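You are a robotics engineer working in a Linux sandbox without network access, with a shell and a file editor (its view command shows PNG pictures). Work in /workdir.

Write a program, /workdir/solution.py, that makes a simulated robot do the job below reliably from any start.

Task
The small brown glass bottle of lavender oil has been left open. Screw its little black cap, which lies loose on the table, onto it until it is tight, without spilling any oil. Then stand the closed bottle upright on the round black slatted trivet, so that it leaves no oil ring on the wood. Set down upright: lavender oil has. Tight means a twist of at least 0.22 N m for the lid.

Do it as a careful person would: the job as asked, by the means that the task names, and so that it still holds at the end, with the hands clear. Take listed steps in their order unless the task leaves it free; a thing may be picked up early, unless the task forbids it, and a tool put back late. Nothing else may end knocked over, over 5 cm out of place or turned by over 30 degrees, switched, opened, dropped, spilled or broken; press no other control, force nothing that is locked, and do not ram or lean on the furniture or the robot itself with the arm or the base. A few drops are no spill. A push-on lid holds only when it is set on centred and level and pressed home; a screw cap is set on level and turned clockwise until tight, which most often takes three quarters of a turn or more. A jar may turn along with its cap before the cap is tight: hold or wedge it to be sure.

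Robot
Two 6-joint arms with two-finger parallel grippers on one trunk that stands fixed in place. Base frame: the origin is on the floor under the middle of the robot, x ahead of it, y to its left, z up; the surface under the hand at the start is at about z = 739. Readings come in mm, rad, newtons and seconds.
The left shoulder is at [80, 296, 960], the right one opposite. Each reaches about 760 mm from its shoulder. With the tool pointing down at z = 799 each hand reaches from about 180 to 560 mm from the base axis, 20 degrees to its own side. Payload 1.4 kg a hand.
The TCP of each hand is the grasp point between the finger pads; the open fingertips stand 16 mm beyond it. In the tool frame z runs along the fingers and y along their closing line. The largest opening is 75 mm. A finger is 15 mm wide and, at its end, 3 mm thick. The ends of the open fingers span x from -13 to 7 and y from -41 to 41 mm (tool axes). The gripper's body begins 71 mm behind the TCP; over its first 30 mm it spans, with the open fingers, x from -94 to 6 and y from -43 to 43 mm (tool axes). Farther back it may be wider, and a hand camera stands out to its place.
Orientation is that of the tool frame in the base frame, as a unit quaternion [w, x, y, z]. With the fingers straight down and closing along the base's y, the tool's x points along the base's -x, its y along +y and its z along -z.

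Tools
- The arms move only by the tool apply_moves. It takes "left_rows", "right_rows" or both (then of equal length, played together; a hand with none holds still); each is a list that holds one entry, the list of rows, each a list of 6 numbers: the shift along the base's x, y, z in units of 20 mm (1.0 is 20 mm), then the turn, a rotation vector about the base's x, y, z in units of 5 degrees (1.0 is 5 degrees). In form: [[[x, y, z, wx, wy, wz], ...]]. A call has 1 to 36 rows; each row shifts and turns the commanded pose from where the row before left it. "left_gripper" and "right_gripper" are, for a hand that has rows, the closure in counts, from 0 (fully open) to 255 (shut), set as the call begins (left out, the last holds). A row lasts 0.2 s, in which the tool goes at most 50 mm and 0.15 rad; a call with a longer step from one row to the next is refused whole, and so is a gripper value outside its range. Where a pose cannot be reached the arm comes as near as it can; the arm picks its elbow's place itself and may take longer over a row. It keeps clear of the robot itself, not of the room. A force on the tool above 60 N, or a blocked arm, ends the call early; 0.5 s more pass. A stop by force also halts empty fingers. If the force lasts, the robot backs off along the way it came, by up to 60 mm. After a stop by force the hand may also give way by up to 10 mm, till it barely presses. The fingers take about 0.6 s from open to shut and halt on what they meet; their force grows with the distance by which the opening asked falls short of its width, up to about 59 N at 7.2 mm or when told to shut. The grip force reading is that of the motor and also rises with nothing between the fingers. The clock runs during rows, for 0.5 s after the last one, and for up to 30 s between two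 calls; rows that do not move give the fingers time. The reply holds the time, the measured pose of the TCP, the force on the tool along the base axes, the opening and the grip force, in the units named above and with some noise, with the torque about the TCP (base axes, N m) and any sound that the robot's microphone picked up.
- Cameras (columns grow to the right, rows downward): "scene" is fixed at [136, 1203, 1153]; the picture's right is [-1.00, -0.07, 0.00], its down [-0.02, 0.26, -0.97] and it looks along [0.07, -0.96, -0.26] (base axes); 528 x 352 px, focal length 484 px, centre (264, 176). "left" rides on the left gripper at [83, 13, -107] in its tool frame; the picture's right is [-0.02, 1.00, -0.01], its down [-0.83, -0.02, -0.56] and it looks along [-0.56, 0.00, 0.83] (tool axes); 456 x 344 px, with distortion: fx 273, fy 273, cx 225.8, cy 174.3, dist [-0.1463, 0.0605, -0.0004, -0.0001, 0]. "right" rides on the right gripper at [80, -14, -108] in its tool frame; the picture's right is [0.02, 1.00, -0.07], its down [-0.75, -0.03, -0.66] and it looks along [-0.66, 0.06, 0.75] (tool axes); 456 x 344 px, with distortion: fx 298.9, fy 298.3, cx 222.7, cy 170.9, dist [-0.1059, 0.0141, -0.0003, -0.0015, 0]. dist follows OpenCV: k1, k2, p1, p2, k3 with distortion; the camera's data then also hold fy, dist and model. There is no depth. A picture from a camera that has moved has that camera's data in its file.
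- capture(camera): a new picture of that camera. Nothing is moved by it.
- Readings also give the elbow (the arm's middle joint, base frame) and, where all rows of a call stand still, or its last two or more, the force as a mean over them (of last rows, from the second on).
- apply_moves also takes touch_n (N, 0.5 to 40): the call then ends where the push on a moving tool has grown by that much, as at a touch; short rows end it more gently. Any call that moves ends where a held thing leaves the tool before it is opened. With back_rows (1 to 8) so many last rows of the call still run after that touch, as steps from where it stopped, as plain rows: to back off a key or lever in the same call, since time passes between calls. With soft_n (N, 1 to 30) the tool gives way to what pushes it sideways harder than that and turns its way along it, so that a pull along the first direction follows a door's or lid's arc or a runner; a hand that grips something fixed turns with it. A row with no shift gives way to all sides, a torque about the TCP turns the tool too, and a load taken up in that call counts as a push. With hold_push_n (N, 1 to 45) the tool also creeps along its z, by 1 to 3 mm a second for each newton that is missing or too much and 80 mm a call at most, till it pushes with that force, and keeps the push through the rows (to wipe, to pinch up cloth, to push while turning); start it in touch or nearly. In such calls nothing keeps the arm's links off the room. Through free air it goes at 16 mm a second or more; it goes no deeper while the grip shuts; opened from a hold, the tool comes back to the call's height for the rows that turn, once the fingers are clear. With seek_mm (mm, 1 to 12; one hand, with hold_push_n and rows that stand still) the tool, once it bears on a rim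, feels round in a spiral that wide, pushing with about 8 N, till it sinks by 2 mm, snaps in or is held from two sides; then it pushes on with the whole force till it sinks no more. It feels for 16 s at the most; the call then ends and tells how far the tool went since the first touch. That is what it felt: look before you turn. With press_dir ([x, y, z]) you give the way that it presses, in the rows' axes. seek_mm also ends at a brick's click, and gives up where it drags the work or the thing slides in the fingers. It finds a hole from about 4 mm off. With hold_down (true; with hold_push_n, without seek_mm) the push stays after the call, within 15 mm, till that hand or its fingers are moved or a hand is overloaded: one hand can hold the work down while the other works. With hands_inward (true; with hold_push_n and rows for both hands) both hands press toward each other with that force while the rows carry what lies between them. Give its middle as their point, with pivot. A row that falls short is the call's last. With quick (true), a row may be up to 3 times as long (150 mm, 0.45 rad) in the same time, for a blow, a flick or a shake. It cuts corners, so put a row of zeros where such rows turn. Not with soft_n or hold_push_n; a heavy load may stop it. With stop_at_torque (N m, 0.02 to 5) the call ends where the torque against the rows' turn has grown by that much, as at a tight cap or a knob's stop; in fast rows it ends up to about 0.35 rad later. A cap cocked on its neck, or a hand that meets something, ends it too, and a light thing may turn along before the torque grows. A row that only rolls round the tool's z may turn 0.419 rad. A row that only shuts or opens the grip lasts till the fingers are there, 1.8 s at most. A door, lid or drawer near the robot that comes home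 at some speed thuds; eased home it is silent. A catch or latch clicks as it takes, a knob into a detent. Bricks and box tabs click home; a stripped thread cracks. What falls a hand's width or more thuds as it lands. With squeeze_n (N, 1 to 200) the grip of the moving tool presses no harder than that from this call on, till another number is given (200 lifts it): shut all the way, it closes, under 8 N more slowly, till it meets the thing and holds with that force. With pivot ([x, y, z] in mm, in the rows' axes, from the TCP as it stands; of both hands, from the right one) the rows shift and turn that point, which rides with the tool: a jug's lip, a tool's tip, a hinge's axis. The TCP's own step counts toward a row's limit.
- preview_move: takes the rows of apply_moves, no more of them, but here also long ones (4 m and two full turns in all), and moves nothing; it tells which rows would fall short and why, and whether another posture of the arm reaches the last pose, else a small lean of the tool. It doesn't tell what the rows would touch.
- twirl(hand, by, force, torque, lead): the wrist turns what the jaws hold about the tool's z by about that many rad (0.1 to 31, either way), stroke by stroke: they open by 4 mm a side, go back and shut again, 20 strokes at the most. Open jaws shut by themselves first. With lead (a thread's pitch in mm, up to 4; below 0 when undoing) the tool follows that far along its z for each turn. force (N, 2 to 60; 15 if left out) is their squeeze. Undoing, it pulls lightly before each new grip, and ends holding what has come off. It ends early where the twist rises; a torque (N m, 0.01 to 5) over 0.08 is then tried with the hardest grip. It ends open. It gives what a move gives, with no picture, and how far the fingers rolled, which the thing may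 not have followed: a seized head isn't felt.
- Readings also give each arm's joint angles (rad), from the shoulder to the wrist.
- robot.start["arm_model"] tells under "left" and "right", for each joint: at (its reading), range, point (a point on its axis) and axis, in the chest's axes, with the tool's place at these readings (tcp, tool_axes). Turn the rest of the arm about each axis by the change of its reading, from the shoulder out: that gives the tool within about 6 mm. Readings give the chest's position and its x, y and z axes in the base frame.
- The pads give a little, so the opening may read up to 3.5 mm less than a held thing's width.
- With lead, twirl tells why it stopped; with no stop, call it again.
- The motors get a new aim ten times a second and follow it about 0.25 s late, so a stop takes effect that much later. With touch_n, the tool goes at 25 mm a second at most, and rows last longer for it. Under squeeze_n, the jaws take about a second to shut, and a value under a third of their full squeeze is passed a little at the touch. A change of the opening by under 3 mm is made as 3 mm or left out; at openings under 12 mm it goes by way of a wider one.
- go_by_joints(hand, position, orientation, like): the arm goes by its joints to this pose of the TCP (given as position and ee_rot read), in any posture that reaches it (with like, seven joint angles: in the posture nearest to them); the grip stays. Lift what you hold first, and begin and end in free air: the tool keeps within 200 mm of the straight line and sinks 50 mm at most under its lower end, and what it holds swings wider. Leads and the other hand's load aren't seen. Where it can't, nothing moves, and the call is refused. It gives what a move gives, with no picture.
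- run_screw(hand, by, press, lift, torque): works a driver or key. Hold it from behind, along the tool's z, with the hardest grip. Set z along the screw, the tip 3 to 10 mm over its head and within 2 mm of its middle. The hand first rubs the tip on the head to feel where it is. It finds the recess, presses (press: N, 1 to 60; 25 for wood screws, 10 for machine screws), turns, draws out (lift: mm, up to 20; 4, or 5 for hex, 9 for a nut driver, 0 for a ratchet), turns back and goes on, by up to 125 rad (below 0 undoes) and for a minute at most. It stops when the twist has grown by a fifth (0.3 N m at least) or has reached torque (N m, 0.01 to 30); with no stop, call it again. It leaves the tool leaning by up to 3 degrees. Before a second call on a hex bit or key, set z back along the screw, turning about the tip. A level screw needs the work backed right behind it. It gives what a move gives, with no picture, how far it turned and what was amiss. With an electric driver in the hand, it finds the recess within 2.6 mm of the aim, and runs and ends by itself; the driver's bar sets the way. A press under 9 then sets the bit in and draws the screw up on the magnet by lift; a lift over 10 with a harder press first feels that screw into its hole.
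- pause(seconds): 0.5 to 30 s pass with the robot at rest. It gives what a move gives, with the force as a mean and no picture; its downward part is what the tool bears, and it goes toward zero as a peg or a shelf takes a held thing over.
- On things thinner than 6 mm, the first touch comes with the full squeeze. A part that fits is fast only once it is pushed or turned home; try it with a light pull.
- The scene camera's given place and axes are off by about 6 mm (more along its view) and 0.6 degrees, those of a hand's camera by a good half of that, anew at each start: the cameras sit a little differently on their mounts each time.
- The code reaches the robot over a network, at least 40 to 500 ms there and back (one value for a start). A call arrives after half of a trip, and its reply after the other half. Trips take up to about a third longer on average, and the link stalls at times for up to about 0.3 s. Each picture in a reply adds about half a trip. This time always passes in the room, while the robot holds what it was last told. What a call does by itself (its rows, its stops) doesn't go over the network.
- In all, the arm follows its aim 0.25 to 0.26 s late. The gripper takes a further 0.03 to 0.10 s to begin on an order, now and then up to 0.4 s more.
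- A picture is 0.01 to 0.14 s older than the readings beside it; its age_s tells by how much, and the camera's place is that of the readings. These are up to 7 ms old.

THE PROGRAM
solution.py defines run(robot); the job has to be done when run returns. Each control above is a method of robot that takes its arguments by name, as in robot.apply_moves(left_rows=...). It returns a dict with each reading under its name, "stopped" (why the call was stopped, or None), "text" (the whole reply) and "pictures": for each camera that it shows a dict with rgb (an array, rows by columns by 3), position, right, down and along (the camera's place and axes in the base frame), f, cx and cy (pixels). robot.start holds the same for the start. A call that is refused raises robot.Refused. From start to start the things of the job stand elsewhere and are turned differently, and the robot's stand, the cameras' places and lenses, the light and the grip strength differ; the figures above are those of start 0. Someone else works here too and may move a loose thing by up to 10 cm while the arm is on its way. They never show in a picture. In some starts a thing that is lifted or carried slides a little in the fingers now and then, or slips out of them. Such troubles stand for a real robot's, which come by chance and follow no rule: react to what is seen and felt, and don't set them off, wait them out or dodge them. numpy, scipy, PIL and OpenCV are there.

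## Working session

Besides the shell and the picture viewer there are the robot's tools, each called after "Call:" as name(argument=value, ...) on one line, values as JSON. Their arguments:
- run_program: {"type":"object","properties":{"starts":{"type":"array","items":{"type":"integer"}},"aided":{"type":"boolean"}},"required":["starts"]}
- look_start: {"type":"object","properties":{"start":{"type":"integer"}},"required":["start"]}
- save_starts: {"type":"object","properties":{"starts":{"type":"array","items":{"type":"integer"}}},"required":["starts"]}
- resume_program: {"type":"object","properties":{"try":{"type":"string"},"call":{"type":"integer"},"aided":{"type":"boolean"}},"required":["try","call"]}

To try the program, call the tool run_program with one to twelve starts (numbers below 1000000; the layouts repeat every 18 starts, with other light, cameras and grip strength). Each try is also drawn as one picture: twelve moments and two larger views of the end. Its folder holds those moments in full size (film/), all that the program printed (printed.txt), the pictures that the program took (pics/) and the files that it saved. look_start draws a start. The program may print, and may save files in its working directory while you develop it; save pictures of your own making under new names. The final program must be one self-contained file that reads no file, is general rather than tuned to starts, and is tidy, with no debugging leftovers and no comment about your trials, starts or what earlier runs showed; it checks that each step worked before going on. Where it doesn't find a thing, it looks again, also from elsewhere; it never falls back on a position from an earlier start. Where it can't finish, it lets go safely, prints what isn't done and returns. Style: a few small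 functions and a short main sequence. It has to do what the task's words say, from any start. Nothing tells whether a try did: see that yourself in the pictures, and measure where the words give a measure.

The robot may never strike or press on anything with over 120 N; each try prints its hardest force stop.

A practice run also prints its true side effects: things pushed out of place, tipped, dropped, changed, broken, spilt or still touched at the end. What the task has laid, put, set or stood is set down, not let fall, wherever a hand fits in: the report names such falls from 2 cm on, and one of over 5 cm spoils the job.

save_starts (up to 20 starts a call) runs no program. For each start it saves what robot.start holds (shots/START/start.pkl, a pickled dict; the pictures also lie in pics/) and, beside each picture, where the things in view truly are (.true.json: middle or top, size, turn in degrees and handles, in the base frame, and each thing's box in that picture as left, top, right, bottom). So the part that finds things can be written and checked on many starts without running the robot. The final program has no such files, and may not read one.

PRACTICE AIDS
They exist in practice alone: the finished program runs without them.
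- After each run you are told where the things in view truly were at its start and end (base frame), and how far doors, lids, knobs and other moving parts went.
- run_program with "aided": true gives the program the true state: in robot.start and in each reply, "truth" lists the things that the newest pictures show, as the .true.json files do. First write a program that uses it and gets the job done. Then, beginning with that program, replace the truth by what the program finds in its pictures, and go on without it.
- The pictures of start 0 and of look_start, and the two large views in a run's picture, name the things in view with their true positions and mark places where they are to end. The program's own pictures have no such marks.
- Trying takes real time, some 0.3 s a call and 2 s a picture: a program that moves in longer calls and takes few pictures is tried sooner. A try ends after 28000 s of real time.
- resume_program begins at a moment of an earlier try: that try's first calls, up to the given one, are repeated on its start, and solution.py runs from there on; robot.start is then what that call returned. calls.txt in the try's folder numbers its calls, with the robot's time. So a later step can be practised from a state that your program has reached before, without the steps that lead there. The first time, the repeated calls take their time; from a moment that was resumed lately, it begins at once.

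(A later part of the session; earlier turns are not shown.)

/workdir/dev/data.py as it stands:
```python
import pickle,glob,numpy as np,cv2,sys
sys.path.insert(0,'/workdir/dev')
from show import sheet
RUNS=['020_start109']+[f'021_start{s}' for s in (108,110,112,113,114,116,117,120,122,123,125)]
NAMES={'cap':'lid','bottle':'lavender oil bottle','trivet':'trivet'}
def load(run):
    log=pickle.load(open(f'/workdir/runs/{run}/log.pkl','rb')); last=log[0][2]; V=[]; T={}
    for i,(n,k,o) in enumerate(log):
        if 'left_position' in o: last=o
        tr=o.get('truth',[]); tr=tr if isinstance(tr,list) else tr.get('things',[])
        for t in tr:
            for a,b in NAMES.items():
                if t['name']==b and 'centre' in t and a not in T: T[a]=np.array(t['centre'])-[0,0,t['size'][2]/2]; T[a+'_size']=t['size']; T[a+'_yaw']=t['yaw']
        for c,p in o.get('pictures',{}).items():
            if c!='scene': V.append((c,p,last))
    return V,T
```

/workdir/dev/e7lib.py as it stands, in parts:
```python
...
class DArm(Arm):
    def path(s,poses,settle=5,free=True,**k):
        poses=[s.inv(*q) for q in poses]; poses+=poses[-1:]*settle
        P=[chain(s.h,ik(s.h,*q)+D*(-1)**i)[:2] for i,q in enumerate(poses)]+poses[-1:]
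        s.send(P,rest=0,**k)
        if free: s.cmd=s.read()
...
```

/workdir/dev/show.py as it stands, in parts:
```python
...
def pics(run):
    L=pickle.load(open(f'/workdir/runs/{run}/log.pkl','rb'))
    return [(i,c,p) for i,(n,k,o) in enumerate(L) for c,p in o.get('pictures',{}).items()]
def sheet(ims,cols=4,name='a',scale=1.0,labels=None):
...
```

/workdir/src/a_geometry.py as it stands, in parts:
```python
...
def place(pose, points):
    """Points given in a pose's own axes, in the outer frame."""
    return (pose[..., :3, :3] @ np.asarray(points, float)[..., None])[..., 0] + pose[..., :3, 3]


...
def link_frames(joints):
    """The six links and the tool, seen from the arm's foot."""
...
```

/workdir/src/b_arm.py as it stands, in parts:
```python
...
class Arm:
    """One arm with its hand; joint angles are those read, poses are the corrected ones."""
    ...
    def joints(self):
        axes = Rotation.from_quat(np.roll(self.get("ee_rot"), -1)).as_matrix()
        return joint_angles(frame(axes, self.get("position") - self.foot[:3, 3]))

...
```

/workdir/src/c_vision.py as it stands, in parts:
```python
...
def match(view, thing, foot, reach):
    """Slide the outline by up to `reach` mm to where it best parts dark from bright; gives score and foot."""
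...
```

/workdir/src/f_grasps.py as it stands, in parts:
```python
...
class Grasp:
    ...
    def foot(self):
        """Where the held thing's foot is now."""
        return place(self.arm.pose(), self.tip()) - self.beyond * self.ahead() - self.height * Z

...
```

```bash
cd /workdir && cat src/d_plan.py src/e_scene.py
```

```text
# ---------------------------------------------------------------- keeping clear

CELL = 10
GRID = np.stack(np.meshgrid(np.arange(0, 901, CELL), np.arange(-700, 701, CELL), [0], indexing="ij"), -1)[:, :, 0]
LEVELS = np.arange(5, 400, CELL)
TALL = np.where(abs(GRID[..., 1]) > 450, 300, 190)
FINGER_POINTS = [(-1, 2, 9), (-20, 5, -9), (-40, 8, -29), (-65, 8, -44), (-90, 8, -57), (0, 6, -20), (0, 13, -48)]
ARM_BALLS = [(2, 0, 0, 0, 45), (2, 60, 0, 55, 35), (2, 120, 0, 60, 35), (2, 180, 0, 60, 35),
             (3, 0, 0, 0, 42), (3, 35, 0, 50, 35), (3, 74, 0, 40, 34), (3, 74, 0, 75, 36),
             (6, -44, 0, -166, 38), (6, -44, 0, -135, 34), (6, -44, 0, -105, 34)]


def balls(arm, joints, opening):
    """Centres and radii of balls that cover the arm; the fingers come last."""
    parts = np.array(
        ARM_BALLS + [(6, x, y, -78, 15) for x in (-80, -44, -8) for y in (-30, 30)]
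        + [(6, 86, 10 * arm.side, -115, 19), (6, 55, 8 * arm.side, -121, 9), (6, 22, 5 * arm.side, -121, 9)]
        + [(6, x, way * (y + opening / 2), z, 8) for x, y, z in FINGER_POINTS for way in (-1, 1)])
    frames = np.stack(arm.frames(joints), axis=-3)[..., parts[:, 0].astype(int), :, :]
    return place(frames, parts[:, 1:4]), parts[:, 4]


def height_map(views, table, things):
    """How high the other things on the table can be: a line of sight that ends on bare wood passes over them."""
    points = GRID[:, :, None] + np.outer(table + LEVELS, Z)
    passed = np.array([sample(view.bare_wood(), view.project(points), 0) for view in views])
    filled = np.nansum(passed[..., :6] - .2, axis=0) <= 0
    filled[GRID[..., 0] < 200] = False
    for thing in things:
        filled[norm((GRID - thing.foot)[..., :2]) < thing.radius() + 25] = False
    broad = ndimage.binary_opening(filled, np.ones((4, 4, 1))).any(axis=-1)
    tops = np.clip((LEVELS * ~(passed > 0).any(axis=0) * (LEVELS < 200)).max(axis=-1), 90, 190)
    return np.maximum(ndimage.grey_dilation(broad * np.where(tops < 190, tops, TALL), 3), CELL * filled[..., 0])


class Room:
    """Distances to the robot's beam and to whatever stands on the table, given as a map of heights."""

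    def __init__(self, table, heights):
        self.heights, self.corner = heights, GRID[0, 0] + Z * (table + LEVELS[0])
        x, y, z = GRID[..., :1], GRID[..., 1:2], table + LEVELS
        beam = (x <= 160) & (abs(y) <= 440) & (z < 865)
        posts = (np.hypot(x - 60, abs(y) - 300) < 60) & (z < 1020) | (np.hypot(x - 40, y) < 50)
        self.distance = CELL * (ndimage.distance_transform_edt((LEVELS > heights[..., None]) & ~beam & ~posts) - .5)

    def highest_between(self, start, end):
        near = cdist(GRID.reshape(-1, 3)[:, :2], np.linspace(start, end)[:, :2]).min(axis=1) < 28
        return self.heights.ravel()[near].max()

    def clearance(self, arm, joints, opening=75, other=None):
        """Least room that postures leave: to obstacles, to the other arm and (scaled) to joint limits."""
        centres, radii = balls(arm, joints, opening)
        cells = np.moveaxis((centres - self.corner) / CELL, -1, 0)
        gaps = ndimage.map_coordinates(self.distance, cells, order=1, mode="nearest")
        if other:
            others, sizes = balls(other, other.joints(), other.get("opening"))
            gaps = np.minimum(gaps, (cdist(centres.reshape(-1, 3), others) - sizes).min(axis=1).reshape(gaps.shape))
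        spare = np.minimum(joints - JOINT_LOW, JOINT_HIGH - joints).min(axis=-1)
        return np.minimum((gaps - radii).min(axis=-1), 200 * (spare - .03))


def joint_path(start, goal):
    """Joint angles from start to goal, in steps that fit a row."""
    rows = rows_between(np.linspace(start, goal, 11))
    return np.linspace(start, goal, 2 + int(10 * max(norm(rows[:, :3]).max() / 1.8, norm(rows[:, 3:]).max() / 1.5)))[1:]


def travel(arm, other, room, goal):
    """Go to a posture through free air, by way of a detour where the direct way is tight."""
    spread = np.linspace(0, .7, 150)[:, None] * [.5, .7, .7, 1, 1, 1]
    vias = (arm.aimed + goal) / 2 + spread * np.random.default_rng(0).normal(size=spread.shape)
    paths = np.concatenate([np.linspace(arm.aimed, vias, 24), np.linspace(vias, goal, 24)])
    clear = room.clearance(arm, paths, arm.get("opening"), other)
    centres, radii = balls(arm, paths, arm.get("opening"))
    clear = np.minimum(clear, (centres[..., 2] - radii).min(axis=-1) - room.corner[2] - 55)
    best = np.argmin((np.maximum(35 - clear, 0)**4).sum(axis=0) + 3e4 * norm(vias - vias[0]))
    note("way", clear[:, best])
    if clear[:, best].min() < min(3, clear[0, 0] - 5, clear[-1, 0] - 5):
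        raise Setback(f"the {arm.name} arm has no clear way")
    arm.follow(np.vstack([joint_path(arm.aimed, vias[best]), joint_path(vias[best], goal)]), dither=False)


def rest_posture(arm):
    return arm.solve(hand_pose(np.array([330, 320 * arm.side, 1000]), 180, 95))


def viewpoint(arm, other, room, target, taken):
    """A high posture that shows the target above the fingers, unlike the postures already taken."""
    yaw, lean, bearing = (a.ravel() for a in np.meshgrid(range(0, 360, 20), [0, 10, 20, 30, 45], range(0, 360, 30)))
    tilts = spin(np.radians(lean)[:, None] * (turn(Z, bearing) @ X))
    eye = np.array([83, 0, -107])
    sights = frame(tilts, target) @ hand_pose(np.outer(370 / tilts[:, 2, 2], Z), yaw, 67, eye)
    joints = arm.solve(sights)
    novelty = cdist(joints, taken).min(axis=1) if taken else -.3 * norm(joints[:, 4:])
    score = np.where(room.clearance(arm, joints, other=other) > 25, np.minimum(novelty, 1.5) - (lean / 35)**2, -np.inf)
    return joints[np.argmax(score)] if np.isfinite(score.max()) else None


# ---------------------------------------------------------------- looking around

SEARCH_SPOTS = ([(340, 250), (500, 100), (280, 20)], [(620, 300), (650, 0), (260, 380)])
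TABLE_SPOTS = [np.array([x, y, TABLE]) for x in range(200, 761, 80) for y in range(-480, 481, 80)]


class Scene:
    """The robot's arms, what their cameras have shown, and how far the job has got."""

    def __init__(self, robot):
        readings = dict(robot.start)
        self.robot, self.arms = robot, [Arm(robot, readings, name) for name in ("left", "right")]
        self.tight = False
        self.forget()
        self.views += [View(arm, robot.start["pictures"][arm.name]) for arm in self.arms]

    def forget(self):
        self.cap = self.bottle = self.trivet = None
        self.table, self.heights, self.views, self.landmarks, self.rooms = TABLE, TALL, [], [], {}

    def other(self, arm):
        return self.arms[arm is self.arms[0]]

    def things(self):
        return [thing for thing in (self.cap, self.bottle, self.trivet) if thing]

    def put(self, thing, foot):
        """Note a thing's new place; its earlier sightings stay in use as a landmark."""
        self.landmarks.append(replace(thing, foot=foot, sightings=()))
        setattr(self, thing.name, self.landmarks[-1])

    def room(self, *without):
        things = tuple(thing for thing in self.things() if thing not in without)
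        if things not in self.rooms:
            discs = [(norm((GRID - thing.foot)[..., :2]) < thing.radius() + 3) * thing.height() for thing in things]
            self.rooms[things] = Room(self.table, np.max([self.heights] + discs, axis=0))
        return self.rooms[things]

    def capture(self, arm):
        self.views.append(View(arm, self.robot.capture(camera=arm.name)["pictures"][arm.name]))
        return self.views[-1]

    def go(self, arm, posture):
        travel(arm, self.other(arm), self.room(), posture)

    def park(self, arm):
        self.go(arm, rest_posture(arm))


def look_from_above(scene, arm, targets):
    for x, y in targets:
        taken = [view.joints for view in scene.views if view.arm is arm]
        posture = viewpoint(arm, scene.other(arm), scene.room(), np.array([x, y, TABLE]), taken)
        if posture is not None:
            scene.go(arm, posture)
            scene.capture(arm)
    scene.park(arm)


def find_things(views):
    """Search the pictures for the trivet and the bottle, and for the cap unless it is on the bottle."""
    cap, opened, capped, trivet = things = [replace(kind) for kind in (CAP, OPEN_BOTTLE, CAPPED_BOTTLE, TRIVET)]
    support = {thing: locate(thing, views, TABLE_SPOTS, 45) for thing in things}
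    note("support", np.array(list(support.values())))
    return [cap, opened, trivet] if support[opened] > support[capped] else [capped, trivet]


def survey(scene):
    """Find the things, and learn from their sightings how far the arms' readings are off."""
    for arm in scene.arms:
        scene.park(arm)
        arm.grip(75)
    for spots in SEARCH_SPOTS:
        for arm in scene.arms:
            look_from_above(scene, arm, np.multiply(spots, [1, arm.side]))
        things = find_things(scene.views)
        missing = [thing.name for thing in things if not thing.sightings]
        if not missing:
            break
    else:
        raise Setback(f"the {' and the '.join(missing)} can't be seen standing on the table")
    for arm in scene.arms:
        look_from_above(scene, arm, [thing.foot[:2] for thing in things + things[:2]])
    for reach in (45, 5):
        for thing in things:
            if not locate(thing, scene.views, [thing.foot], reach):
                raise Setback(f"the sightings of the {thing.name} don't agree")
        calibrate(scene.arms, scene.views, things)
    for thing in things:
        setattr(scene, thing.name, thing)
    scene.landmarks, scene.table = things, things[0].foot[2]
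    scene.heights = height_map(scene.views, scene.table, things)


def recheck(scene, view, thing):
    """Make sure that the thing is still there; the sighting sharpens the calibration."""
    seen = sight(view, thing, [thing.foot], 15)
    note("recheck", scene, view.arm, thing, seen)
    if seen.score < .7 * thing.sure or norm(seen.foot - thing.foot) > 15:
        raise Setback(f"the {thing.name} isn't where it was")
    thing.sightings += (seen,)
    calibrate(scene.arms, scene.views, scene.landmarks)
```

```bash
cd /workdir && cat src/f_grasps.py src/g_steps.py
```

```text
# ---------------------------------------------------------------- choosing grasps

YAWS = np.arange(0, 360, 10)
WORK_SPOTS = np.array([(x, y, 0) for x in range(230, 621, 30) for y in range(-180, 181, 30)])
HOVER = 80
RIM = OPEN_BOTTLE.height()
HALF_STROKE = 20  # degrees
HOOK_TILT = 15  # degrees
ROOMY = 20


@dataclass
class Grasp:
    """Fingertips `height` above a thing's foot and `beyond` its axis; `width` bounds what they should meet."""
    pitch: float
    height: float
    opening: float
    width: tuple
    arm: Arm = None
    yaw: float = 0
    beyond: float = 0

    def tip(self):
        return np.array([np.interp(self.pitch, (75, 100), (-7.5, -1)), 0, 16.5])

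    def ahead(self):
        return turn(Z, self.yaw) @ X

    def pose(self, foot, lift=0):
        return raised(hand_pose(foot + self.beyond * self.ahead(), self.yaw, self.pitch, self.tip()), self.height + lift)

    def posture(self, foot, lift=0):
        return self.arm.solve(self.pose(foot, lift))

    def foot(self):
        """Where the held thing's foot is now."""
        return place(self.arm.pose(), self.tip()) - self.beyond * self.ahead() - self.height * Z

    def holds(self):
        return self.width[0] < self.arm.get("opening") < self.width[1]

    def ease(self, room, foot, lifts=(0, 40, HOVER)):
        return room.clearance(self.arm, np.array([self.posture(foot, lift) for lift in lifts]), self.opening).min(axis=0)

    def sweep(self, foot, lifts=(0, 40, HOVER)):
        centres, radii = zip(*(balls(self.arm, self.posture(foot, lift), self.opening) for lift in lifts))
        return np.hstack(centres), np.hstack(radii)


HOLDING = Grasp(40, 32, 75, (27, 35))
PICKING = Grasp(73, 3, 48, (20, 26))
TURNING = replace(PICKING, opening=34)
CARRYING = {"bottle": Grasp(75, 68, 55, (14, 26)), "cap": Grasp(75, 8, 55, (20, 26))}


def weakest(*margins):
    """The least of several margins, as far as it matters, with their mean to break ties."""
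    margins = np.minimum(np.broadcast_arrays(*margins), 2 * ROOMY)
    return np.minimum(margins.min(axis=0), ROOMY) + margins.mean(axis=0) / 20


def gaps_between(first, second):
    """The gap between each posture of one sweep and each of another."""
    (one, sizes), (two, radii) = first, second
    spans = cdist(one.reshape(-1, 3), two.reshape(-1, 3)).reshape(one.shape[:2] + two.shape[:2])
    return ((spans - radii).min(axis=3) - sizes[:, None]).min(axis=1)


def plan_station(scene, foot):
    """How best to hold the bottle at `foot`, pick the cap and turn it: (room left, the three grasps)."""
    room, cap, plans = scene.room(scene.bottle), scene.cap, []
    for holder, turner in (scene.arms, scene.arms[::-1]):
        hold = replace(HOLDING, arm=holder, yaw=YAWS)
        pick, work = (replace(grasp, arm=turner, yaw=YAWS) for grasp in (PICKING, TURNING))
        held = replace(hold, opening=hold.width[1]).sweep(foot, [0])
        stroke = weakest(work.ease(room, foot, (RIM - 25, RIM + 25)),
                         gaps_between(held, work.sweep(foot, (RIM - 14, RIM + 15))) + 5)
        stroke = np.min([np.roll(stroke, k, axis=1) for k in range(-HALF_STROKE // 10, HALF_STROKE // 10 + 1)], axis=0)
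        hook = replace(work, pitch=work.pitch - HOOK_TILT).ease(room, foot, (RIM - 12, RIM + 15))
        picks = np.full(stroke.shape, ROOMY)
        if cap:
            bottle, reach = (foot + np.outer([15, 40, 65], Z)[None], np.full(3, 18)), pick.sweep(cap.foot)
            picks = weakest(pick.ease(scene.room(scene.bottle, cap), cap.foot),
                            gaps_between(held, reach), gaps_between(bottle, reach))
        score = weakest(hold.ease(room, foot)[:, None], picks.max(axis=1)[:, None], stroke, hook)
        i, k = np.unravel_index(score.argmax(), score.shape)
        yaws = YAWS[[i, picks[i].argmax(), k]]
        plans.append((score[i, k], *(replace(grasp, yaw=yaw) for grasp, yaw in zip((hold, pick, work), yaws))))
    return max(plans, key=lambda plan: plan[0])


def plan_carry(scene, thing, goal):
    """How best to carry a thing by its top to `goal`: (room left, the grasp, its yaw at the goal)."""
    feet, plans = np.linspace(thing.foot, goal, 9), []
    for arm in scene.arms:
        x, y, _ = (feet[[0, -1]] - arm.foot[:3, 3]).T
        yaws = np.linspace(*np.degrees(np.arctan2(y, x)), len(feet)) + YAWS[:, None]
        for pitch in (60, 75, 90, 105, 120, 135, 140):
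            grasp = replace(CARRYING[thing.name], arm=arm, yaw=yaws, pitch=pitch)
            score = weakest(*grasp.ease(scene.room(thing), feet).T) * (1 - abs(pitch - 75) / 120)
            plans.append((score.max(), replace(grasp, yaw=yaws[score.argmax(), 0]), yaws[score.argmax(), -1]))
    return max(plans, key=lambda plan: plan[0])


def best_spot(scene, thing, room_at):
    """The free spot that leaves the hands most room, rather a short, low way off; None if the thing may stay."""
    room, best, spot = scene.room(thing), room_at(thing.foot) + 8, None
    for there in sorted(WORK_SPOTS + scene.table * Z, key=lambda there: norm(there - thing.foot)):
        cost = norm(there - thing.foot) / 100 + room.highest_between(thing.foot, there) / 3
        if ROOMY - cost > best and not room.highest_between(there, there):
            score = room_at(there) - cost
            if score > best and plan_carry(scene, thing, there)[0] > 0:
                best, spot = score, there
    return spot


def room_to_pick(scene, foot):
    return max(replace(PICKING, arm=arm, yaw=YAWS).ease(scene.room(scene.cap, scene.bottle), foot).max() for arm in scene.arms)


# ---------------------------------------------------------------- handling

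TIGHT = .42  # N m as read, well over what is asked because joint friction may make up part of it
TIGHT_WHEN_SLIPPING = .28
TURN_STEP, MOST_TURN = 5, 1000  # degrees
HOOK_OFFSETS = [(0, 0), (0, 4), (0, -4), (5, 0), (-5, 0), (5, 4), (5, -4), (-5, 4), (-5, -4)]


def approach(scene, grasp, thing, lifts=(HOVER, 25)):
    """Come down over a thing in stages, looking at each; a hand reaching out flat sees too little of it."""
    grasp.arm.grip(grasp.opening)
    scene.go(grasp.arm, grasp.posture(thing.foot, lifts[0]))
    for lift in lifts:
        grasp.arm.settle_at(grasp.pose(thing.foot, lift))
        if grasp.pitch <= 120:
            recheck(scene, scene.capture(grasp.arm), thing)


def squeeze(grasp, name):
    grasp.arm.grip(0)
    if not grasp.holds():
        raise Setback(f"the {grasp.arm.name} hand has no hold of the {name}")


def take(scene, grasp, thing):
    """Grip a thing; gives the grasp as it came out."""
    approach(scene, grasp, thing)
    grasp.arm.settle_at(grasp.pose(thing.foot, 6))
    grasp.arm.glide(grasp.pose(thing.foot))
    miss = grasp.foot() - thing.foot
    squeeze(grasp, thing.name)
    note("took", scene, grasp.arm, thing)
    return replace(grasp, height=grasp.height + miss[2], beyond=miss @ grasp.ahead())


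def set_down(grasp, foot):
    """Lower the held thing in small steps until the hand no longer follows, and let go; gives its place."""
    grasp.arm.settle_at(grasp.pose(foot, 8))
    for lift in range(2, -14, -2):
        grasp.arm.glide(grasp.pose(foot, lift), touching=True)
        reached = grasp.foot()
        if reached[2] - foot[2] - lift > 3:
            break
    note("down", lift, reached - foot)
    grasp.arm.release(grasp.opening, HOVER)
    return np.append(reached[:2], foot[2])


def swing(grasp, start, end, yaw, lift):
    """Carry the held thing level and upright from over `start` to over `end`; gives the grasp as it ends."""
    for share in np.linspace(0, 1, 2 + int(norm(end - start) / 100)):
        turned = replace(grasp, yaw=grasp.yaw + share * (yaw - grasp.yaw))
        grasp.arm.glide(turned.pose(start + share * (end - start) * [1, 1, 0], lift))
    return turned


def carry(scene, thing, goal, aim=None):
    """Carry a thing just clear of what lies on its way to `goal`, where `aim` may refine the place."""
    room_left, grasp, yaw = plan_carry(scene, thing, goal)
    note("carry", room_left, grasp, round(yaw), goal)
    if room_left < 0:
        raise Setback(f"no hand has room to carry the {thing.name}")
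    lift = scene.room(thing).highest_between(thing.foot, goal) + 14
    grasp = take(scene, grasp, thing)
    arrived = swing(grasp, thing.foot, goal, yaw, lift)
    try:
        goal = aim(scene, grasp.arm) if aim else np.append(goal[:2], thing.foot[2])
    except Setback:
        set_down(swing(arrived, np.append(goal[:2], thing.foot[2]), thing.foot, grasp.yaw, lift), thing.foot)
        raise
    squeeze(grasp, thing.name)
    return grasp.arm, set_down(arrived, goal)


def make_room(scene, thing, room_at):
    spot = best_spot(scene, thing, room_at)
    if spot is not None:
        arm, foot = carry(scene, thing, spot)
        scene.put(thing, foot)
        look_from_above(scene, arm, [foot[:2]])
        recheck(scene, scene.views[-1], scene.landmarks[-1])


def hook(work, mouth):
    """Dip the tilted cap's low lip beside the neck, draw it against the neck and level it; true if it sank on."""
    arm, tilted, ahead = work.arm, replace(work, pitch=work.pitch - HOOK_TILT), work.ahead()
    arm.settle_at(tilted.pose(mouth - 5 * ahead, 10))
    note("hook", None, arm, mouth)
    arm.glide(tilted.pose(mouth - 5 * ahead, -10), step=2, touching=True)
    arm.glide(tilted.pose(mouth + 6 * ahead, -10), step=1, touching=True)
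    arm.glide(work.pose(mouth + 6 * ahead, -12), step=2.4, touching=True)
    arm.glide(work.pose(mouth, -20), step=2, touching=True)
    note("sank", work.foot() - mouth)
    return work.foot()[2] < mouth[2] - 5.5


def put_cap_on(scene, pick, work):
    """Pick up the cap and seat it on the neck; gives the grasp that holds it there."""
    pick = take(scene, pick, scene.cap)
    arm, work = pick.arm, replace(work, height=pick.height, beyond=pick.beyond)
    arm.glide(pick.pose(scene.cap.foot, HOVER))
    scene.go(arm, work.posture(scene.bottle.foot, RIM + 25))
    for ahead, aside in HOOK_OFFSETS:
        mouth = scene.bottle.foot + turn(Z, work.yaw) @ [ahead, aside, RIM]
        squeeze(work, "cap")
        if hook(work, mouth):
            scene.cap = None
            return work
        arm.glide(work.pose(mouth, 15), step=3)
    scene.go(arm, pick.posture(scene.cap.foot, HOVER))
    set_down(pick, scene.cap.foot)
    raise Setback("the cap won't go onto the neck")


def tighten(work, holder):
    """Turn the cap clockwise, stroke by stroke, until both hands feel the twist between them."""
    arm, lip, offset, twists = work.arm, work.foot(), 0, [0, 0, 0]
    for _ in range(MOST_TURN // TURN_STEP):
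        if offset <= -HALF_STROKE or not work.holds():
            offset = HALF_STROKE
            arm.release(work.opening, 0)
            arm.settle_at(replace(work, yaw=work.yaw + offset).pose(lip))
            squeeze(work, "cap")
        offset -= TURN_STEP
        arm.glide(replace(work, yaw=work.yaw + offset).pose(lip, -6), touching=True)
        twists.append((arm.get("moment") - holder.get("moment"))[2] / 2)
        if twists[-1] > TIGHT or min(twists[-4:]) > TIGHT_WHEN_SLIPPING:
            note("twists", twists)
            return
    note("twists", twists)
    raise Setback("the cap turns without getting tight")


def close_bottle(scene):
    if scene.cap and room_to_pick(scene, scene.cap.foot) < 0:
        make_room(scene, scene.cap, lambda foot: room_to_pick(scene, foot))
    make_room(scene, scene.bottle, lambda foot: plan_station(scene, foot)[0])
    room_left, hold, pick, work = plan_station(scene, scene.bottle.foot)
    note("station", room_left, hold, pick, work)
    if room_left < 0:
        raise Setback("the hands have no room to work on the bottle")
    approach(scene, replace(work, opening=75), scene.bottle, (RIM + 35, RIM + 10))
    scene.park(work.arm)
    hold = take(scene, hold, scene.bottle)
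    if scene.cap:
        work = put_cap_on(scene, pick, work)
    else:
        work.arm.grip(work.opening)
        scene.go(work.arm, work.posture(scene.bottle.foot, RIM + 25))
        for lift in (RIM + 10, RIM - 12):
            work.arm.settle_at(work.pose(scene.bottle.foot, lift))
    tighten(work, hold.arm)
    scene.tight = True
    work.arm.release(work.opening, 35)
    scene.park(work.arm)
    scene.put(CAPPED_BOTTLE, np.append(hold.foot()[:2], scene.bottle.foot[2]))
    hold.arm.release(hold.opening, HOVER)
    scene.park(hold.arm)


def gap_between_slats(scene, arm):
    """The place near the trivet's middle where the bottle rests on two slats."""
    recheck(scene, scene.capture(arm), scene.trivet)
    waves = stripes(scene.views[-1], scene.trivet, scene.trivet.foot)
    best = abs(waves).argmax()
    return scene.trivet.foot + 18 * Z - np.angle(waves[best]) * WAVES[best] / norm(WAVES[best])**2


def stand_on_trivet(scene):
    arm, foot = carry(scene, scene.bottle, scene.trivet.foot + 18 * Z, gap_between_slats)
    if not cap_shows_over_slats(scene.capture(arm), foot + scene.bottle.height() * Z):
        raise Setback("the bottle can't be seen standing on the trivet")
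    scene.park(arm)


def let_go(scene):
    """Open the hands and take them clear, the upper one first."""
    for arm in sorted(scene.arms, key=lambda arm: -arm.pose()[2, 3]):
        rise = scene.table + 135 - arm.pose()[2, 3]
        if rise > 0:
            arm.release(min(arm.get("opening") + 20, 75), rise)
        scene.park(arm)


def run(robot):
    scene = Scene(robot)
    for _ in range(4):
        try:
            survey(scene)
            note("survey", scene)
            if not scene.tight:
                close_bottle(scene)
            stand_on_trivet(scene)
            print("Done: the bottle is closed tight and stands on the trivet.")
            return
        except (Setback, robot.Refused) as trouble:
            print(f"Setback: {trouble}.")
            note("SETBACK", trouble)
            with suppress(Setback, robot.Refused):
                let_go(scene)
            scene.forget()
    print("Not done:", "" if scene.tight else "the cap isn't screwed tight, and", "the bottle isn't on the trivet.")
```

```bash
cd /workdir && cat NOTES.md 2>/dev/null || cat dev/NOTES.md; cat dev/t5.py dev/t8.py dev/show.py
```

```text
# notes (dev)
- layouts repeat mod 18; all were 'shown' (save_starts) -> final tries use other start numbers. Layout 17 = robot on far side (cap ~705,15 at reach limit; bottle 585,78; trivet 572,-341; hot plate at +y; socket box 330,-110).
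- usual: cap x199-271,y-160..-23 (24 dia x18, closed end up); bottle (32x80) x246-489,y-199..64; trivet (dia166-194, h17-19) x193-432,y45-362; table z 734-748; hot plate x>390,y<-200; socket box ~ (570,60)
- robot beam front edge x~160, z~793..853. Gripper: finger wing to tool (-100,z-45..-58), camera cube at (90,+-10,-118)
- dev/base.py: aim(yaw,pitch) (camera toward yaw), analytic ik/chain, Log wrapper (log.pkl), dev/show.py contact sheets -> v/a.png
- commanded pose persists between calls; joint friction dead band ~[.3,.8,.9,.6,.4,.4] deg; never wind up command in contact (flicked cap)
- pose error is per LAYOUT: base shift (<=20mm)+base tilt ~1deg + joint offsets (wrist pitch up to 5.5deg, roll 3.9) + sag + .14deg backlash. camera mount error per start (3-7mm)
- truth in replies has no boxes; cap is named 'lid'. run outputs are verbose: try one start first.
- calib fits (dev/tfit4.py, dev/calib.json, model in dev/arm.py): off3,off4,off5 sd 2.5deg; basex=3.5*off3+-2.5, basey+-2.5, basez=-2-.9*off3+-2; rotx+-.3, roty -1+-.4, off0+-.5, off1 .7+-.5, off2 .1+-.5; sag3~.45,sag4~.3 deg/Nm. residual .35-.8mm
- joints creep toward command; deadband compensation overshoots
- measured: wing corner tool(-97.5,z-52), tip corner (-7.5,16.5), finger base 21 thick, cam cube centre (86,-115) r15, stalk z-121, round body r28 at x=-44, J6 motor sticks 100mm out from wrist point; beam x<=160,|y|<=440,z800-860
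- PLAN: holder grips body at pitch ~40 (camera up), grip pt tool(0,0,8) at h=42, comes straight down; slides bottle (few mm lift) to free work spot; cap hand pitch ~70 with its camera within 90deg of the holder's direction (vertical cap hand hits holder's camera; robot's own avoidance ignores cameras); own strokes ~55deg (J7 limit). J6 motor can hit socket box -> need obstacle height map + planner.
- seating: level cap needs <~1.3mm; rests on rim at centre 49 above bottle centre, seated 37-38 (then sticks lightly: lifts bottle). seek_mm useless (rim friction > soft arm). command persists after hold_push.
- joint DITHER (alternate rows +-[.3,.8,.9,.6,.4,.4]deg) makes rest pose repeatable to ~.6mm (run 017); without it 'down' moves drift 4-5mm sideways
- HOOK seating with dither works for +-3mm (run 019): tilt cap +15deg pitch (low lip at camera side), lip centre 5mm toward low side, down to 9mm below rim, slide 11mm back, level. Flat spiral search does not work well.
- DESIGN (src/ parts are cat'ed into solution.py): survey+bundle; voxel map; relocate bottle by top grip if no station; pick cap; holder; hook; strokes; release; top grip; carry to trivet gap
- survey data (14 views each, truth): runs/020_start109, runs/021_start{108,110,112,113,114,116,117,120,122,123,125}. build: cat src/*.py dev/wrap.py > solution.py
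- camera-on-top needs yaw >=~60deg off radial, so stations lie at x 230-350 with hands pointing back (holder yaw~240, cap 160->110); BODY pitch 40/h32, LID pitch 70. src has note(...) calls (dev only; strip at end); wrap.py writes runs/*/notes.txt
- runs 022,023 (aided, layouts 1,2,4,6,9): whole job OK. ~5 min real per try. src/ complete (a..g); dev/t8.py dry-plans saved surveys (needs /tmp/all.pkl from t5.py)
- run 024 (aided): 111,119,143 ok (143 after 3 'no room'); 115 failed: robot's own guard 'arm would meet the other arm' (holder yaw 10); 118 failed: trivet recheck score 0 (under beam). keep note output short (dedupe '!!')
from data import *
note=lambda *a:None
import time
for f in sorted(glob.glob('/workdir/src/*.py')): exec(open(f).read())
np.set_printoptions(precision=1, suppress=True, linewidth=200)
def solve(run):
    TH=dict(cap=Thing('cap',((11.2,0),(11.2,17.5)),black_on_top,.8),bottle=Thing('bottle',((15.6,38),(15.6,47),(13.2,54),(8.8,77),(8.3,80)),brown_on_top,.7),trivet=Thing('trivet',((90,12),(90,16)),slatted,.4))
    V,T=load(run); rd={}; rd.update(V[0][2]); A={c:Arm(None,rd,c) for c in ('left','right')}; views=[]
    feet=[np.array([x,y,739.]) for x in range(200,800,80) for y in range(-480,481,80)]
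    for c,p,o in V: rd.update(o); views.append(View(A[c],p)); views[-1].rgb=p['rgb']
    for t in TH.values(): locate(t,views,feet,45)
    for it in range(2):
        calibrate(list(A.values()),views,list(TH.values()))
        if it==0:
          for t in TH.values():
            locate(t,views,[t.foot],5); t.size=np.median([s.size for s in t.sightings])
    return A,views,TH,T,TH['cap'].foot[2]
if __name__=='__main__':
  ALL={}
  for run in RUNS:
    t0=time.time(); A,views,TH,T,tz=ALL[run]=solve(run)
    print(run,round(time.time()-t0),' '.join(f"{k} n{len(t.sightings)} e{t.foot-T.get(k,t.foot)} r{np.median([norm(s.view.project(t.foot+t.middle())-s.pixel) for s in t.sightings]):.2f} s{t.size*2*t.profile[0][0]/T.get(k+'_size',[24])[0]:.2f}" for k,t in TH.items()))
  pickle.dump(ALL,open('/tmp/all.pkl','wb'))
from t5 import *
ALL=pickle.load(open('/tmp/all.pkl','rb'))
def mk(run):
    A,views,TH,T,tz=ALL[run]; S=Scene.__new__(Scene); S.forget(); S.arms=[A['left'],A['right']]; S.views=views; S.table=tz; S.cap,S.bottle,S.trivet=TH.values()
    S.heights=height_map(views,tz,S.things()); return S
def d(p): return f'{p[0]:4.0f} '+p[1].arm.name[0]+f' p{p[1].pitch} '+' '.join(f'{getattr(g,"yaw",g):.0f}' for g in p[1:])
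def dry(S):
    o=[]
    def mr(t,f):
        s=best_spot(S,t,f)
        if s is not None: o.append(f'{t.name}->{s[:2]} '+d(plan_carry(S,t,s))); S.put(t,s)
    if room_to_pick(S,S.cap.foot)<0: mr(S.cap,lambda f:room_to_pick(S,f))
    mr(S.bottle,lambda f:plan_station(S,f)[0])
    a,b=plan_station(S,S.bottle.foot),plan_carry(S,S.bottle,S.trivet.foot+18*Z)
    return min(a[0],b[0]),' | '.join(o+['station '+d(a),'carry '+d(b)])
if __name__=='__main__':
  for run in ALL:
    S=mk(run); t0=time.time()
    print(int(run[9:])%18,S.cap.foot[:2].round(),S.bottle.foot[:2].round(),dry(S)[1],round(time.time()-t0))
import sys,pickle,numpy as np,cv2
def pics(run):
    L=pickle.load(open(f'/workdir/runs/{run}/log.pkl','rb'))
    return [(i,c,p) for i,(n,k,o) in enumerate(L) for c,p in o.get('pictures',{}).items()]
def sheet(ims,cols=4,name='a',scale=1.0,labels=None):
    h=max(i.shape[0] for i in ims);w=max(i.shape[1] for i in ims)
    rows=(len(ims)+cols-1)//cols
    m=np.zeros((rows*h,cols*w,3),np.uint8)
    for k,i in enumerate(ims):
        if i.ndim==2: i=np.dstack([i]*3)
        m[k//cols*h:k//cols*h+i.shape[0],k%cols*w:k%cols*w+i.shape[1]]=i
        if labels: cv2.putText(m,str(labels[k]),(k%cols*w+3,k//cols*h+16),0,0.55,(0,255,255),2)
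    if scale!=1: m=cv2.resize(m,None,fx=scale,fy=scale,interpolation=cv2.INTER_AREA if scale<1 else cv2.INTER_CUBIC)
    cv2.imwrite(f'/workdir/v/{name}.png',m[:,:,::-1])
if __name__=='__main__':
    P=pics(sys.argv[1]); sl=eval('np.s_['+(sys.argv[2] if len(sys.argv)>2 else ':')+']')
    P=P[sl] if isinstance(sl,slice) else [P[i] for i in sl]
    sheet([p['rgb'] for i,c,p in P],cols=int(sys.argv[4]) if len(sys.argv)>4 else 4,scale=float(sys.argv[3]) if len(sys.argv)>3 else 0.7,labels=[f'{i}{c[0]}' for i,c,p in P])
```

```bash
cd /workdir && ls runs | tail -30; grep -v -E 'recheck . (bottle|cap) (1|0\.[89])' runs/024_start115/notes.txt | cut -c1-330 | awk '!s[substr($0,8)]++' | head -30; echo; grep -v -E '^!!|recheck . (bottle|cap) (1|0\.[89])' runs/024_start118/notes.txt | cut -c1-250 | head -30; cat dev/data.py
```

```text
013_start21
014_start21
015_start21
016_start21
017_start21
018_start21
019_start21
020_start109
021_start108
021_start110
021_start112
021_start113
021_start114
021_start116
021_start117
021_start120
021_start122
021_start123
021_start125
022_start110
023_start109
023_start112
023_start114
023_start117
024_start111
024_start115
024_start118
024_start119
024_start143
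025_start115
20 support [4.  3.9 0.8 5.1]
45 survey cap[ 262.2 -118.7  740. ] n14 e[-1.8 -1.7 -3. ] bottle[ 342.3 -201.6  740. ] n12 e[-1.7 -2.6 -3. ] trivet[311.4  43.6 740. ] n13 e[-0.6 -1.4 -2.5]
45 carry 22 r p75 y249 251 [ 380. -180.  740.]
54 took r [-0.2 -1.  67.7] op 16.8 Fz -0.1 B[ 344. -199.  743.] t1 y133.0
63 down -4 [-0.2 -0.9 -0.2]
69 station 6 l p40 y10 r p73 y280 r p73 y260
87 took l [-0.4 -1.5 33.7] op 30.7 Fz 0.1 B[ 382. -180.  743.] t0 y135.0
!! 90 ['right hand out of reach, approached as far as the arm can: row 25 (row 25: the arm would meet the other arm; short by 13.0 mm and 0.07 rad)']
!! 91 ['right hand out of reach, approached as far as the arm can: row 1 (row 1: the arm would meet the other arm; short by 5.0 mm and 0.017 rad)']
!! 92 ['right hand out of reach, approached as far as the arm can: row 1 (row 1: the arm would meet the other arm; short by 6.0 mm and 0.017 rad)']
!! 97 ['right hand out of reach, approached as far as the arm can: row 2 (row 2: the arm would meet the other arm; short by 8.0 mm and 0.017 rad)']
!! 98 ['right hand out of reach, approached as far as the arm can: row 1 (row 1: the arm would meet the other arm; short by 7.0 mm and 0.017 rad)']
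!! 101 ['right hand out of reach, approached as far as the arm can: row 1 (row 1: the arm would meet the other arm; short by 7.0 mm and 0.017 rad)']
!! 105 ['right hand out of reach, approached as far as the arm can: row 1 (row 1: the arm would meet the other arm; short by 5.0 mm and 0.017 rad)']
106 SETBACK the right hand has no hold of the cap
!! 107 ['right hand out of reach, approached as far as the arm can: row 2 (row 2: the arm would meet the other arm; short by 4.0 mm and 0.017 rad)']
!! 109 ['right hand out of reach, approached as far as the arm can: row 2 (row 2: the arm would meet the other arm; short by 5.0 mm and 0.017 rad)']
135 support [1.  2.8 0.  3.2]
161 survey cap[ 262.3 -118.8  739. ] n11 e[-1.7 -1.8 -4. ] bottle[ 381.7 -182.1  739. ] n9 e[-1.3 -3.1 -4. ] trivet[311.5  44.1 739. ] n12 e[-0.5 -0.9 -3.5]
161 station 6 l p40 y10 r p73 y280 r p73 y260
184 took l [-0.   1.5 27. ] op 30.7 Fz -0.3 B[ 382. -177.  743.] t0 y136.0
!! 187 ['right hand out of reach, approached as far as the arm can: row 25 (row 25: the arm would meet the other arm; short by 16.0 mm and 0.087 rad)']
!! 188 ['right hand out of reach, approached as far as the arm can: row 1 (row 1: the arm would meet the other arm; short by 5.0 mm and 0.035 rad)']
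!! 189 ['right hand out of reach, approached as far as the arm can: row 1 (row 1: the arm would meet the other arm; short by 6.0 mm and 0.017 rad)']
259 survey cap[ 262.4 -118.7  739.7] n11 e[-1.6 -1.7 -3.3] bottle[ 381.3 -178.9  739.7] n10 e[-0.7 -2.9 -3.3] trivet[311.5  43.7 739.7] n11 e[-0.5 -1.3 -2.8]
259 station 5 l p40 y10 r p73 y280 r p73 y270
284 took l [ 0.7 -2.  38.1] op 30.7 Fz 1.1 B[ 383. -178.  743.] t0 y135.0
!! 293 ['right hand out of reach, approached as far as the arm can: row 1 (row 1: the arm would meet the other arm; short by 4.0 mm and 0.017 rad)']
357 survey cap[ 262.4 -118.9  739.2] n11 e[-1.6 -1.9 -3.8] bottle[ 381.6 -178.8  739.2] n10 e[-1.4 -2.8 -3.8] trivet[310.9  43.9 739.2] n12 e[-1.1 -1.1 -3.3]
380 took l [-0.3 -0.1 34.1] op 30.7 Fz 1.0 B[ 383. -175.  743.] t0 y135.0

20 support [3.  3.4 0.8 1.1]
43 survey cap[236.4 -84.6 740.7] n13 e[4.4 2.4 0.7] bottle[ 295.6 -142.   740.7] n13 e[4.6 2.  0.7] trivet[194.6 172.9 740.7] n7 e[1.6 3.9 1.2]
43 carry 22 r p75 y284 296 [320.  -30.  740.7]
57 took r [-0.3 -0.5 67.2] op 16.6 Fz 0.2 B[ 290. -145.  740.] t0 y30.0
67 down -4 [ 2.2 -0.2  0.6]
73 station 13 l p40 y250 r p73 y120 r p73 y130
98 took l [ 1.  -0.9 33.8] op 30.9 Fz -0.3 B[322. -34. 740.] t0 y43.0
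109 took r [0.7 0.4 3.7] op 22.6 Fz -0.3 C[233. -87. 740.] t0 y154.0
117 hook r [ 3.6 -4.2 13.5] op 22.6 Fz -0.6 B[322. -34. 740.] t0 y43.0 C[324. -38. 829.] t15 y165.0
122 sank [ -0.7   1.8 -11.7]
216 twists 270 max free 0.06 6 6 4 2 26 68
224 carry 15 l p90 y168 176 [192.7 173.5 755.8]
237 took l [ 3. -1. 69.] op 22.6 Fz -0.5 B[319. -35. 740.] t0 y42.0
243 recheck l trivet 0.00 s0.96 [-1.3 -1.1  0. ]
254 down -4 [-1.  -1.1 -0.3]
257 SETBACK the trivet isn't where it was
279 support [0.  0.  2.9 1.7]
299 survey bottle[320.8 -35.1 740.3] n7 e[2.8 2.9 0.3] trivet[193.6 172.3 740.3] n8 e[0.6 3.3 0.8]
299 carry 16 l p90 y168 176 [193.6 172.3 758.3]
316 took l [ 5.5 -1.1 70.9] op 22.6 Fz -0.6 B[319. -38. 740.] t0 y42.0
322 recheck l trivet 0.00 s0.96 [-2.5 -1.2  0. ]
332 down 0 [-0.4  0.1  4.1]
335 SETBACK the trivet isn't where it was
357 support [0.  0.  2.9 1.7]
377 survey bottle[320.7 -33.7 740. ] n7 e[ 2.7  3.3 -0. ] trivet[193.2 173.9 740. ] n9 e[0.2 4.9 0.5]
377 carry 14 l p90 y168 177 [193.2 173.9 758. ]
391 took l [ 4.6 -0.9 69.5] op 22.6 Fz -0.4 B[318. -37. 740.] t0 y42.0
397 recheck l trivet 0.00 s0.98 [-3.5 -0.5  0. ]
409 down -4 [ 1.4 -2.1  0.2]
412 SETBACK the trivet isn't where it was
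import pickle,glob,numpy as np,cv2,sys
sys.path.insert(0,'/workdir/dev')
from show import sheet
RUNS=['020_start109']+[f'021_start{s}' for s in (108,110,112,113,114,116,117,120,122,123,125)]
NAMES={'cap':'lid','bottle':'lavender oil bottle','trivet':'trivet'}
def load(run):
    log=pickle.load(open(f'/workdir/runs/{run}/log.pkl','rb')); last=log[0][2]; V=[]; T={}
    for i,(n,k,o) in enumerate(log):
        if 'left_position' in o: last=o
        tr=o.get('truth',[]); tr=tr if isinstance(tr,list) else tr.get('things',[])
        for t in tr:
            for a,b in NAMES.items():
                if t['name']==b and 'centre' in t and a not in T: T[a]=np.array(t['centre'])-[0,0,t['size'][2]/2]; T[a+'_size']=t['size']; T[a+'_yaw']=t['yaw']
        for c,p in o.get('pictures',{}).items():
            if c!='scene': V.append((c,p,last))
    return V,T
```

View /workdir/start0/pics/000_scene.png

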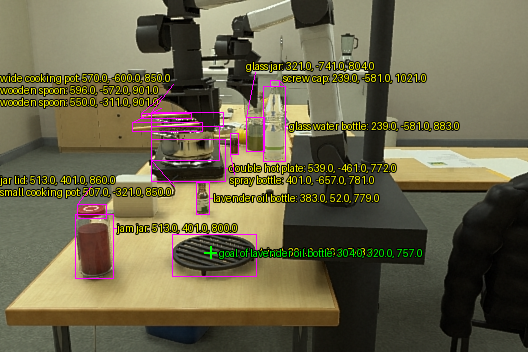

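```bash
cd /workdir/dev && cat > t11.py <<'E'
from t5 import *
import itertools
def segdist(a,b,c,d):
    return cdist(np.linspace(a,b,60),np.linspace(c,d,60)).min()
def pts(arm):
    F=[arm.foot@f for f in link_frames(arm.joints())]
    return {'upper':(F[1][:3,3],F[2][:3,3]),'fore':(F[2][:3,3],F[3][:3,3]),'fore2':(place(F[2],[60,0,60]),F[3][:3,3]),'wrist':(F[3][:3,3],F[4][:3,3]),'motor':(F[4][:3,3],place(F[3],[74,0,90])),'hand':(F[4][:3,3],place(F[6],[-44,0,-70])),'fing':(place(F[6],[-44,0,-70]),F[6][:3,3])}
for run in sorted(glob.glob('/workdir/runs/02[234]*')):
    log=pickle.load(open(run+'/log.pkl','rb')); rd={}; rd.update(log[0][2]); A=[Arm(None,rd,c) for c in ('left','right')]
    best=None; hits=[]
    for i,(n,k,o) in enumerate(log):
        if n!='apply_moves': continue
        rd.update(o); P,Q=pts(A[0]),pts(A[1])
        D=sorted((round(segdist(*P[a],*Q[b])),a,b) for a in P for b in Q)
        if 'other arm' in o['text']: hits.append((i,D[:5]))
        elif not hits and (best is None or D[0]<best[1][0]): best=(i,D[:5])
    print(run[-12:],best)
    for h in hits[:3]+hits[-2:]: print('   HIT',h)
E
python t11.py
```

```text
022_start110 (103, [(30, 'fing', 'fing'), (84, 'hand', 'fing'), (104, 'fing', 'hand'), (135, 'hand', 'hand'), (135, 'motor', 'motor')])
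023_start109 (155, [(41, 'fing', 'fing'), (90, 'hand', 'fing'), (115, 'fing', 'hand'), (160, 'motor', 'fing'), (162, 'wrist', 'fing')])
023_start112 (137, [(28, 'fing', 'fing'), (88, 'hand', 'fing'), (106, 'fing', 'hand'), (155, 'hand', 'hand'), (166, 'motor', 'fing')])
023_start114 (138, [(31, 'fing', 'fing'), (83, 'motor', 'motor'), (87, 'hand', 'fing'), (94, 'fing', 'hand'), (106, 'hand', 'hand')])
023_start117 (145, [(38, 'fing', 'fing'), (97, 'hand', 'fing'), (114, 'fing', 'hand'), (163, 'hand', 'hand'), (172, 'motor', 'fing')])
024_start111 (136, [(32, 'fing', 'fing'), (77, 'hand', 'fing'), (103, 'fing', 'hand'), (125, 'motor', 'motor'), (130, 'hand', 'hand')])
024_start115 (80, [(99, 'motor', 'fing'), (156, 'motor', 'upper'), (158, 'hand', 'fing'), (161, 'wrist', 'fing'), (163, 'fore', 'upper')])
   HIT (90, [(109, 'fore2', 'hand'), (109, 'fore2', 'motor'), (109, 'fore2', 'wrist'), (110, 'fore', 'hand'), (112, 'fing', 'fing')])
   HIT (91, [(108, 'fore2', 'hand'), (108, 'fore2', 'motor'), (108, 'fore2', 'wrist'), (109, 'fore', 'hand'), (111, 'fing', 'fing')])
   HIT (92, [(108, 'fore2', 'hand'), (108, 'fore2', 'motor'), (108, 'fore2', 'wrist'), (109, 'fore', 'hand'), (111, 'fing', 'fing')])
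   HIT (398, [(109, 'fore2', 'hand'), (109, 'fore2', 'motor'), (109, 'fore2', 'wrist'), (109, 'hand', 'fing'), (110, 'fing', 'fing')])
   HIT (400, [(107, 'hand', 'fing'), (108, 'fing', 'fing'), (109, 'fore', 'hand'), (109, 'fore2', 'hand'), (109, 'fore2', 'motor')])
024_start118 (139, [(36, 'fing', 'fing'), (89, 'hand', 'fing'), (107, 'fing', 'hand'), (155, 'hand', 'hand'), (164, 'motor', 'fing')])
024_start119 (138, [(42, 'fing', 'fing'), (93, 'hand', 'fing'), (109, 'fing', 'hand'), (140, 'hand', 'hand'), (140, 'motor', 'motor')])
024_start143 (325, [(42, 'fing', 'fing'), (95, 'hand', 'fing'), (104, 'fing', 'hand'), (133, 'hand', 'hand'), (145, 'fore', 'motor')])
```

```bash
cd /workdir/dev && cat > /tmp/s.py <<'E'
import sys; sys.path.insert(0,'/workdir/dev')
from show import *
import re,glob
ims=[];lab=[]
for run in sorted(glob.glob('/workdir/runs/02[34]*')):
    P={i:p for i,c,p in pics(run[-12:])}
    for l in open(run+'/notes.txt'):
        if re.match(r'\d+ recheck . trivet',l):
            ims.append(P[int(l.split()[0])]['rgb']); lab.append(run[-3:]+' '+l.split()[4]); break
sheet(ims,4,scale=.7,labels=lab)
E
python /tmp/s.py
```

```text
(no output)
```

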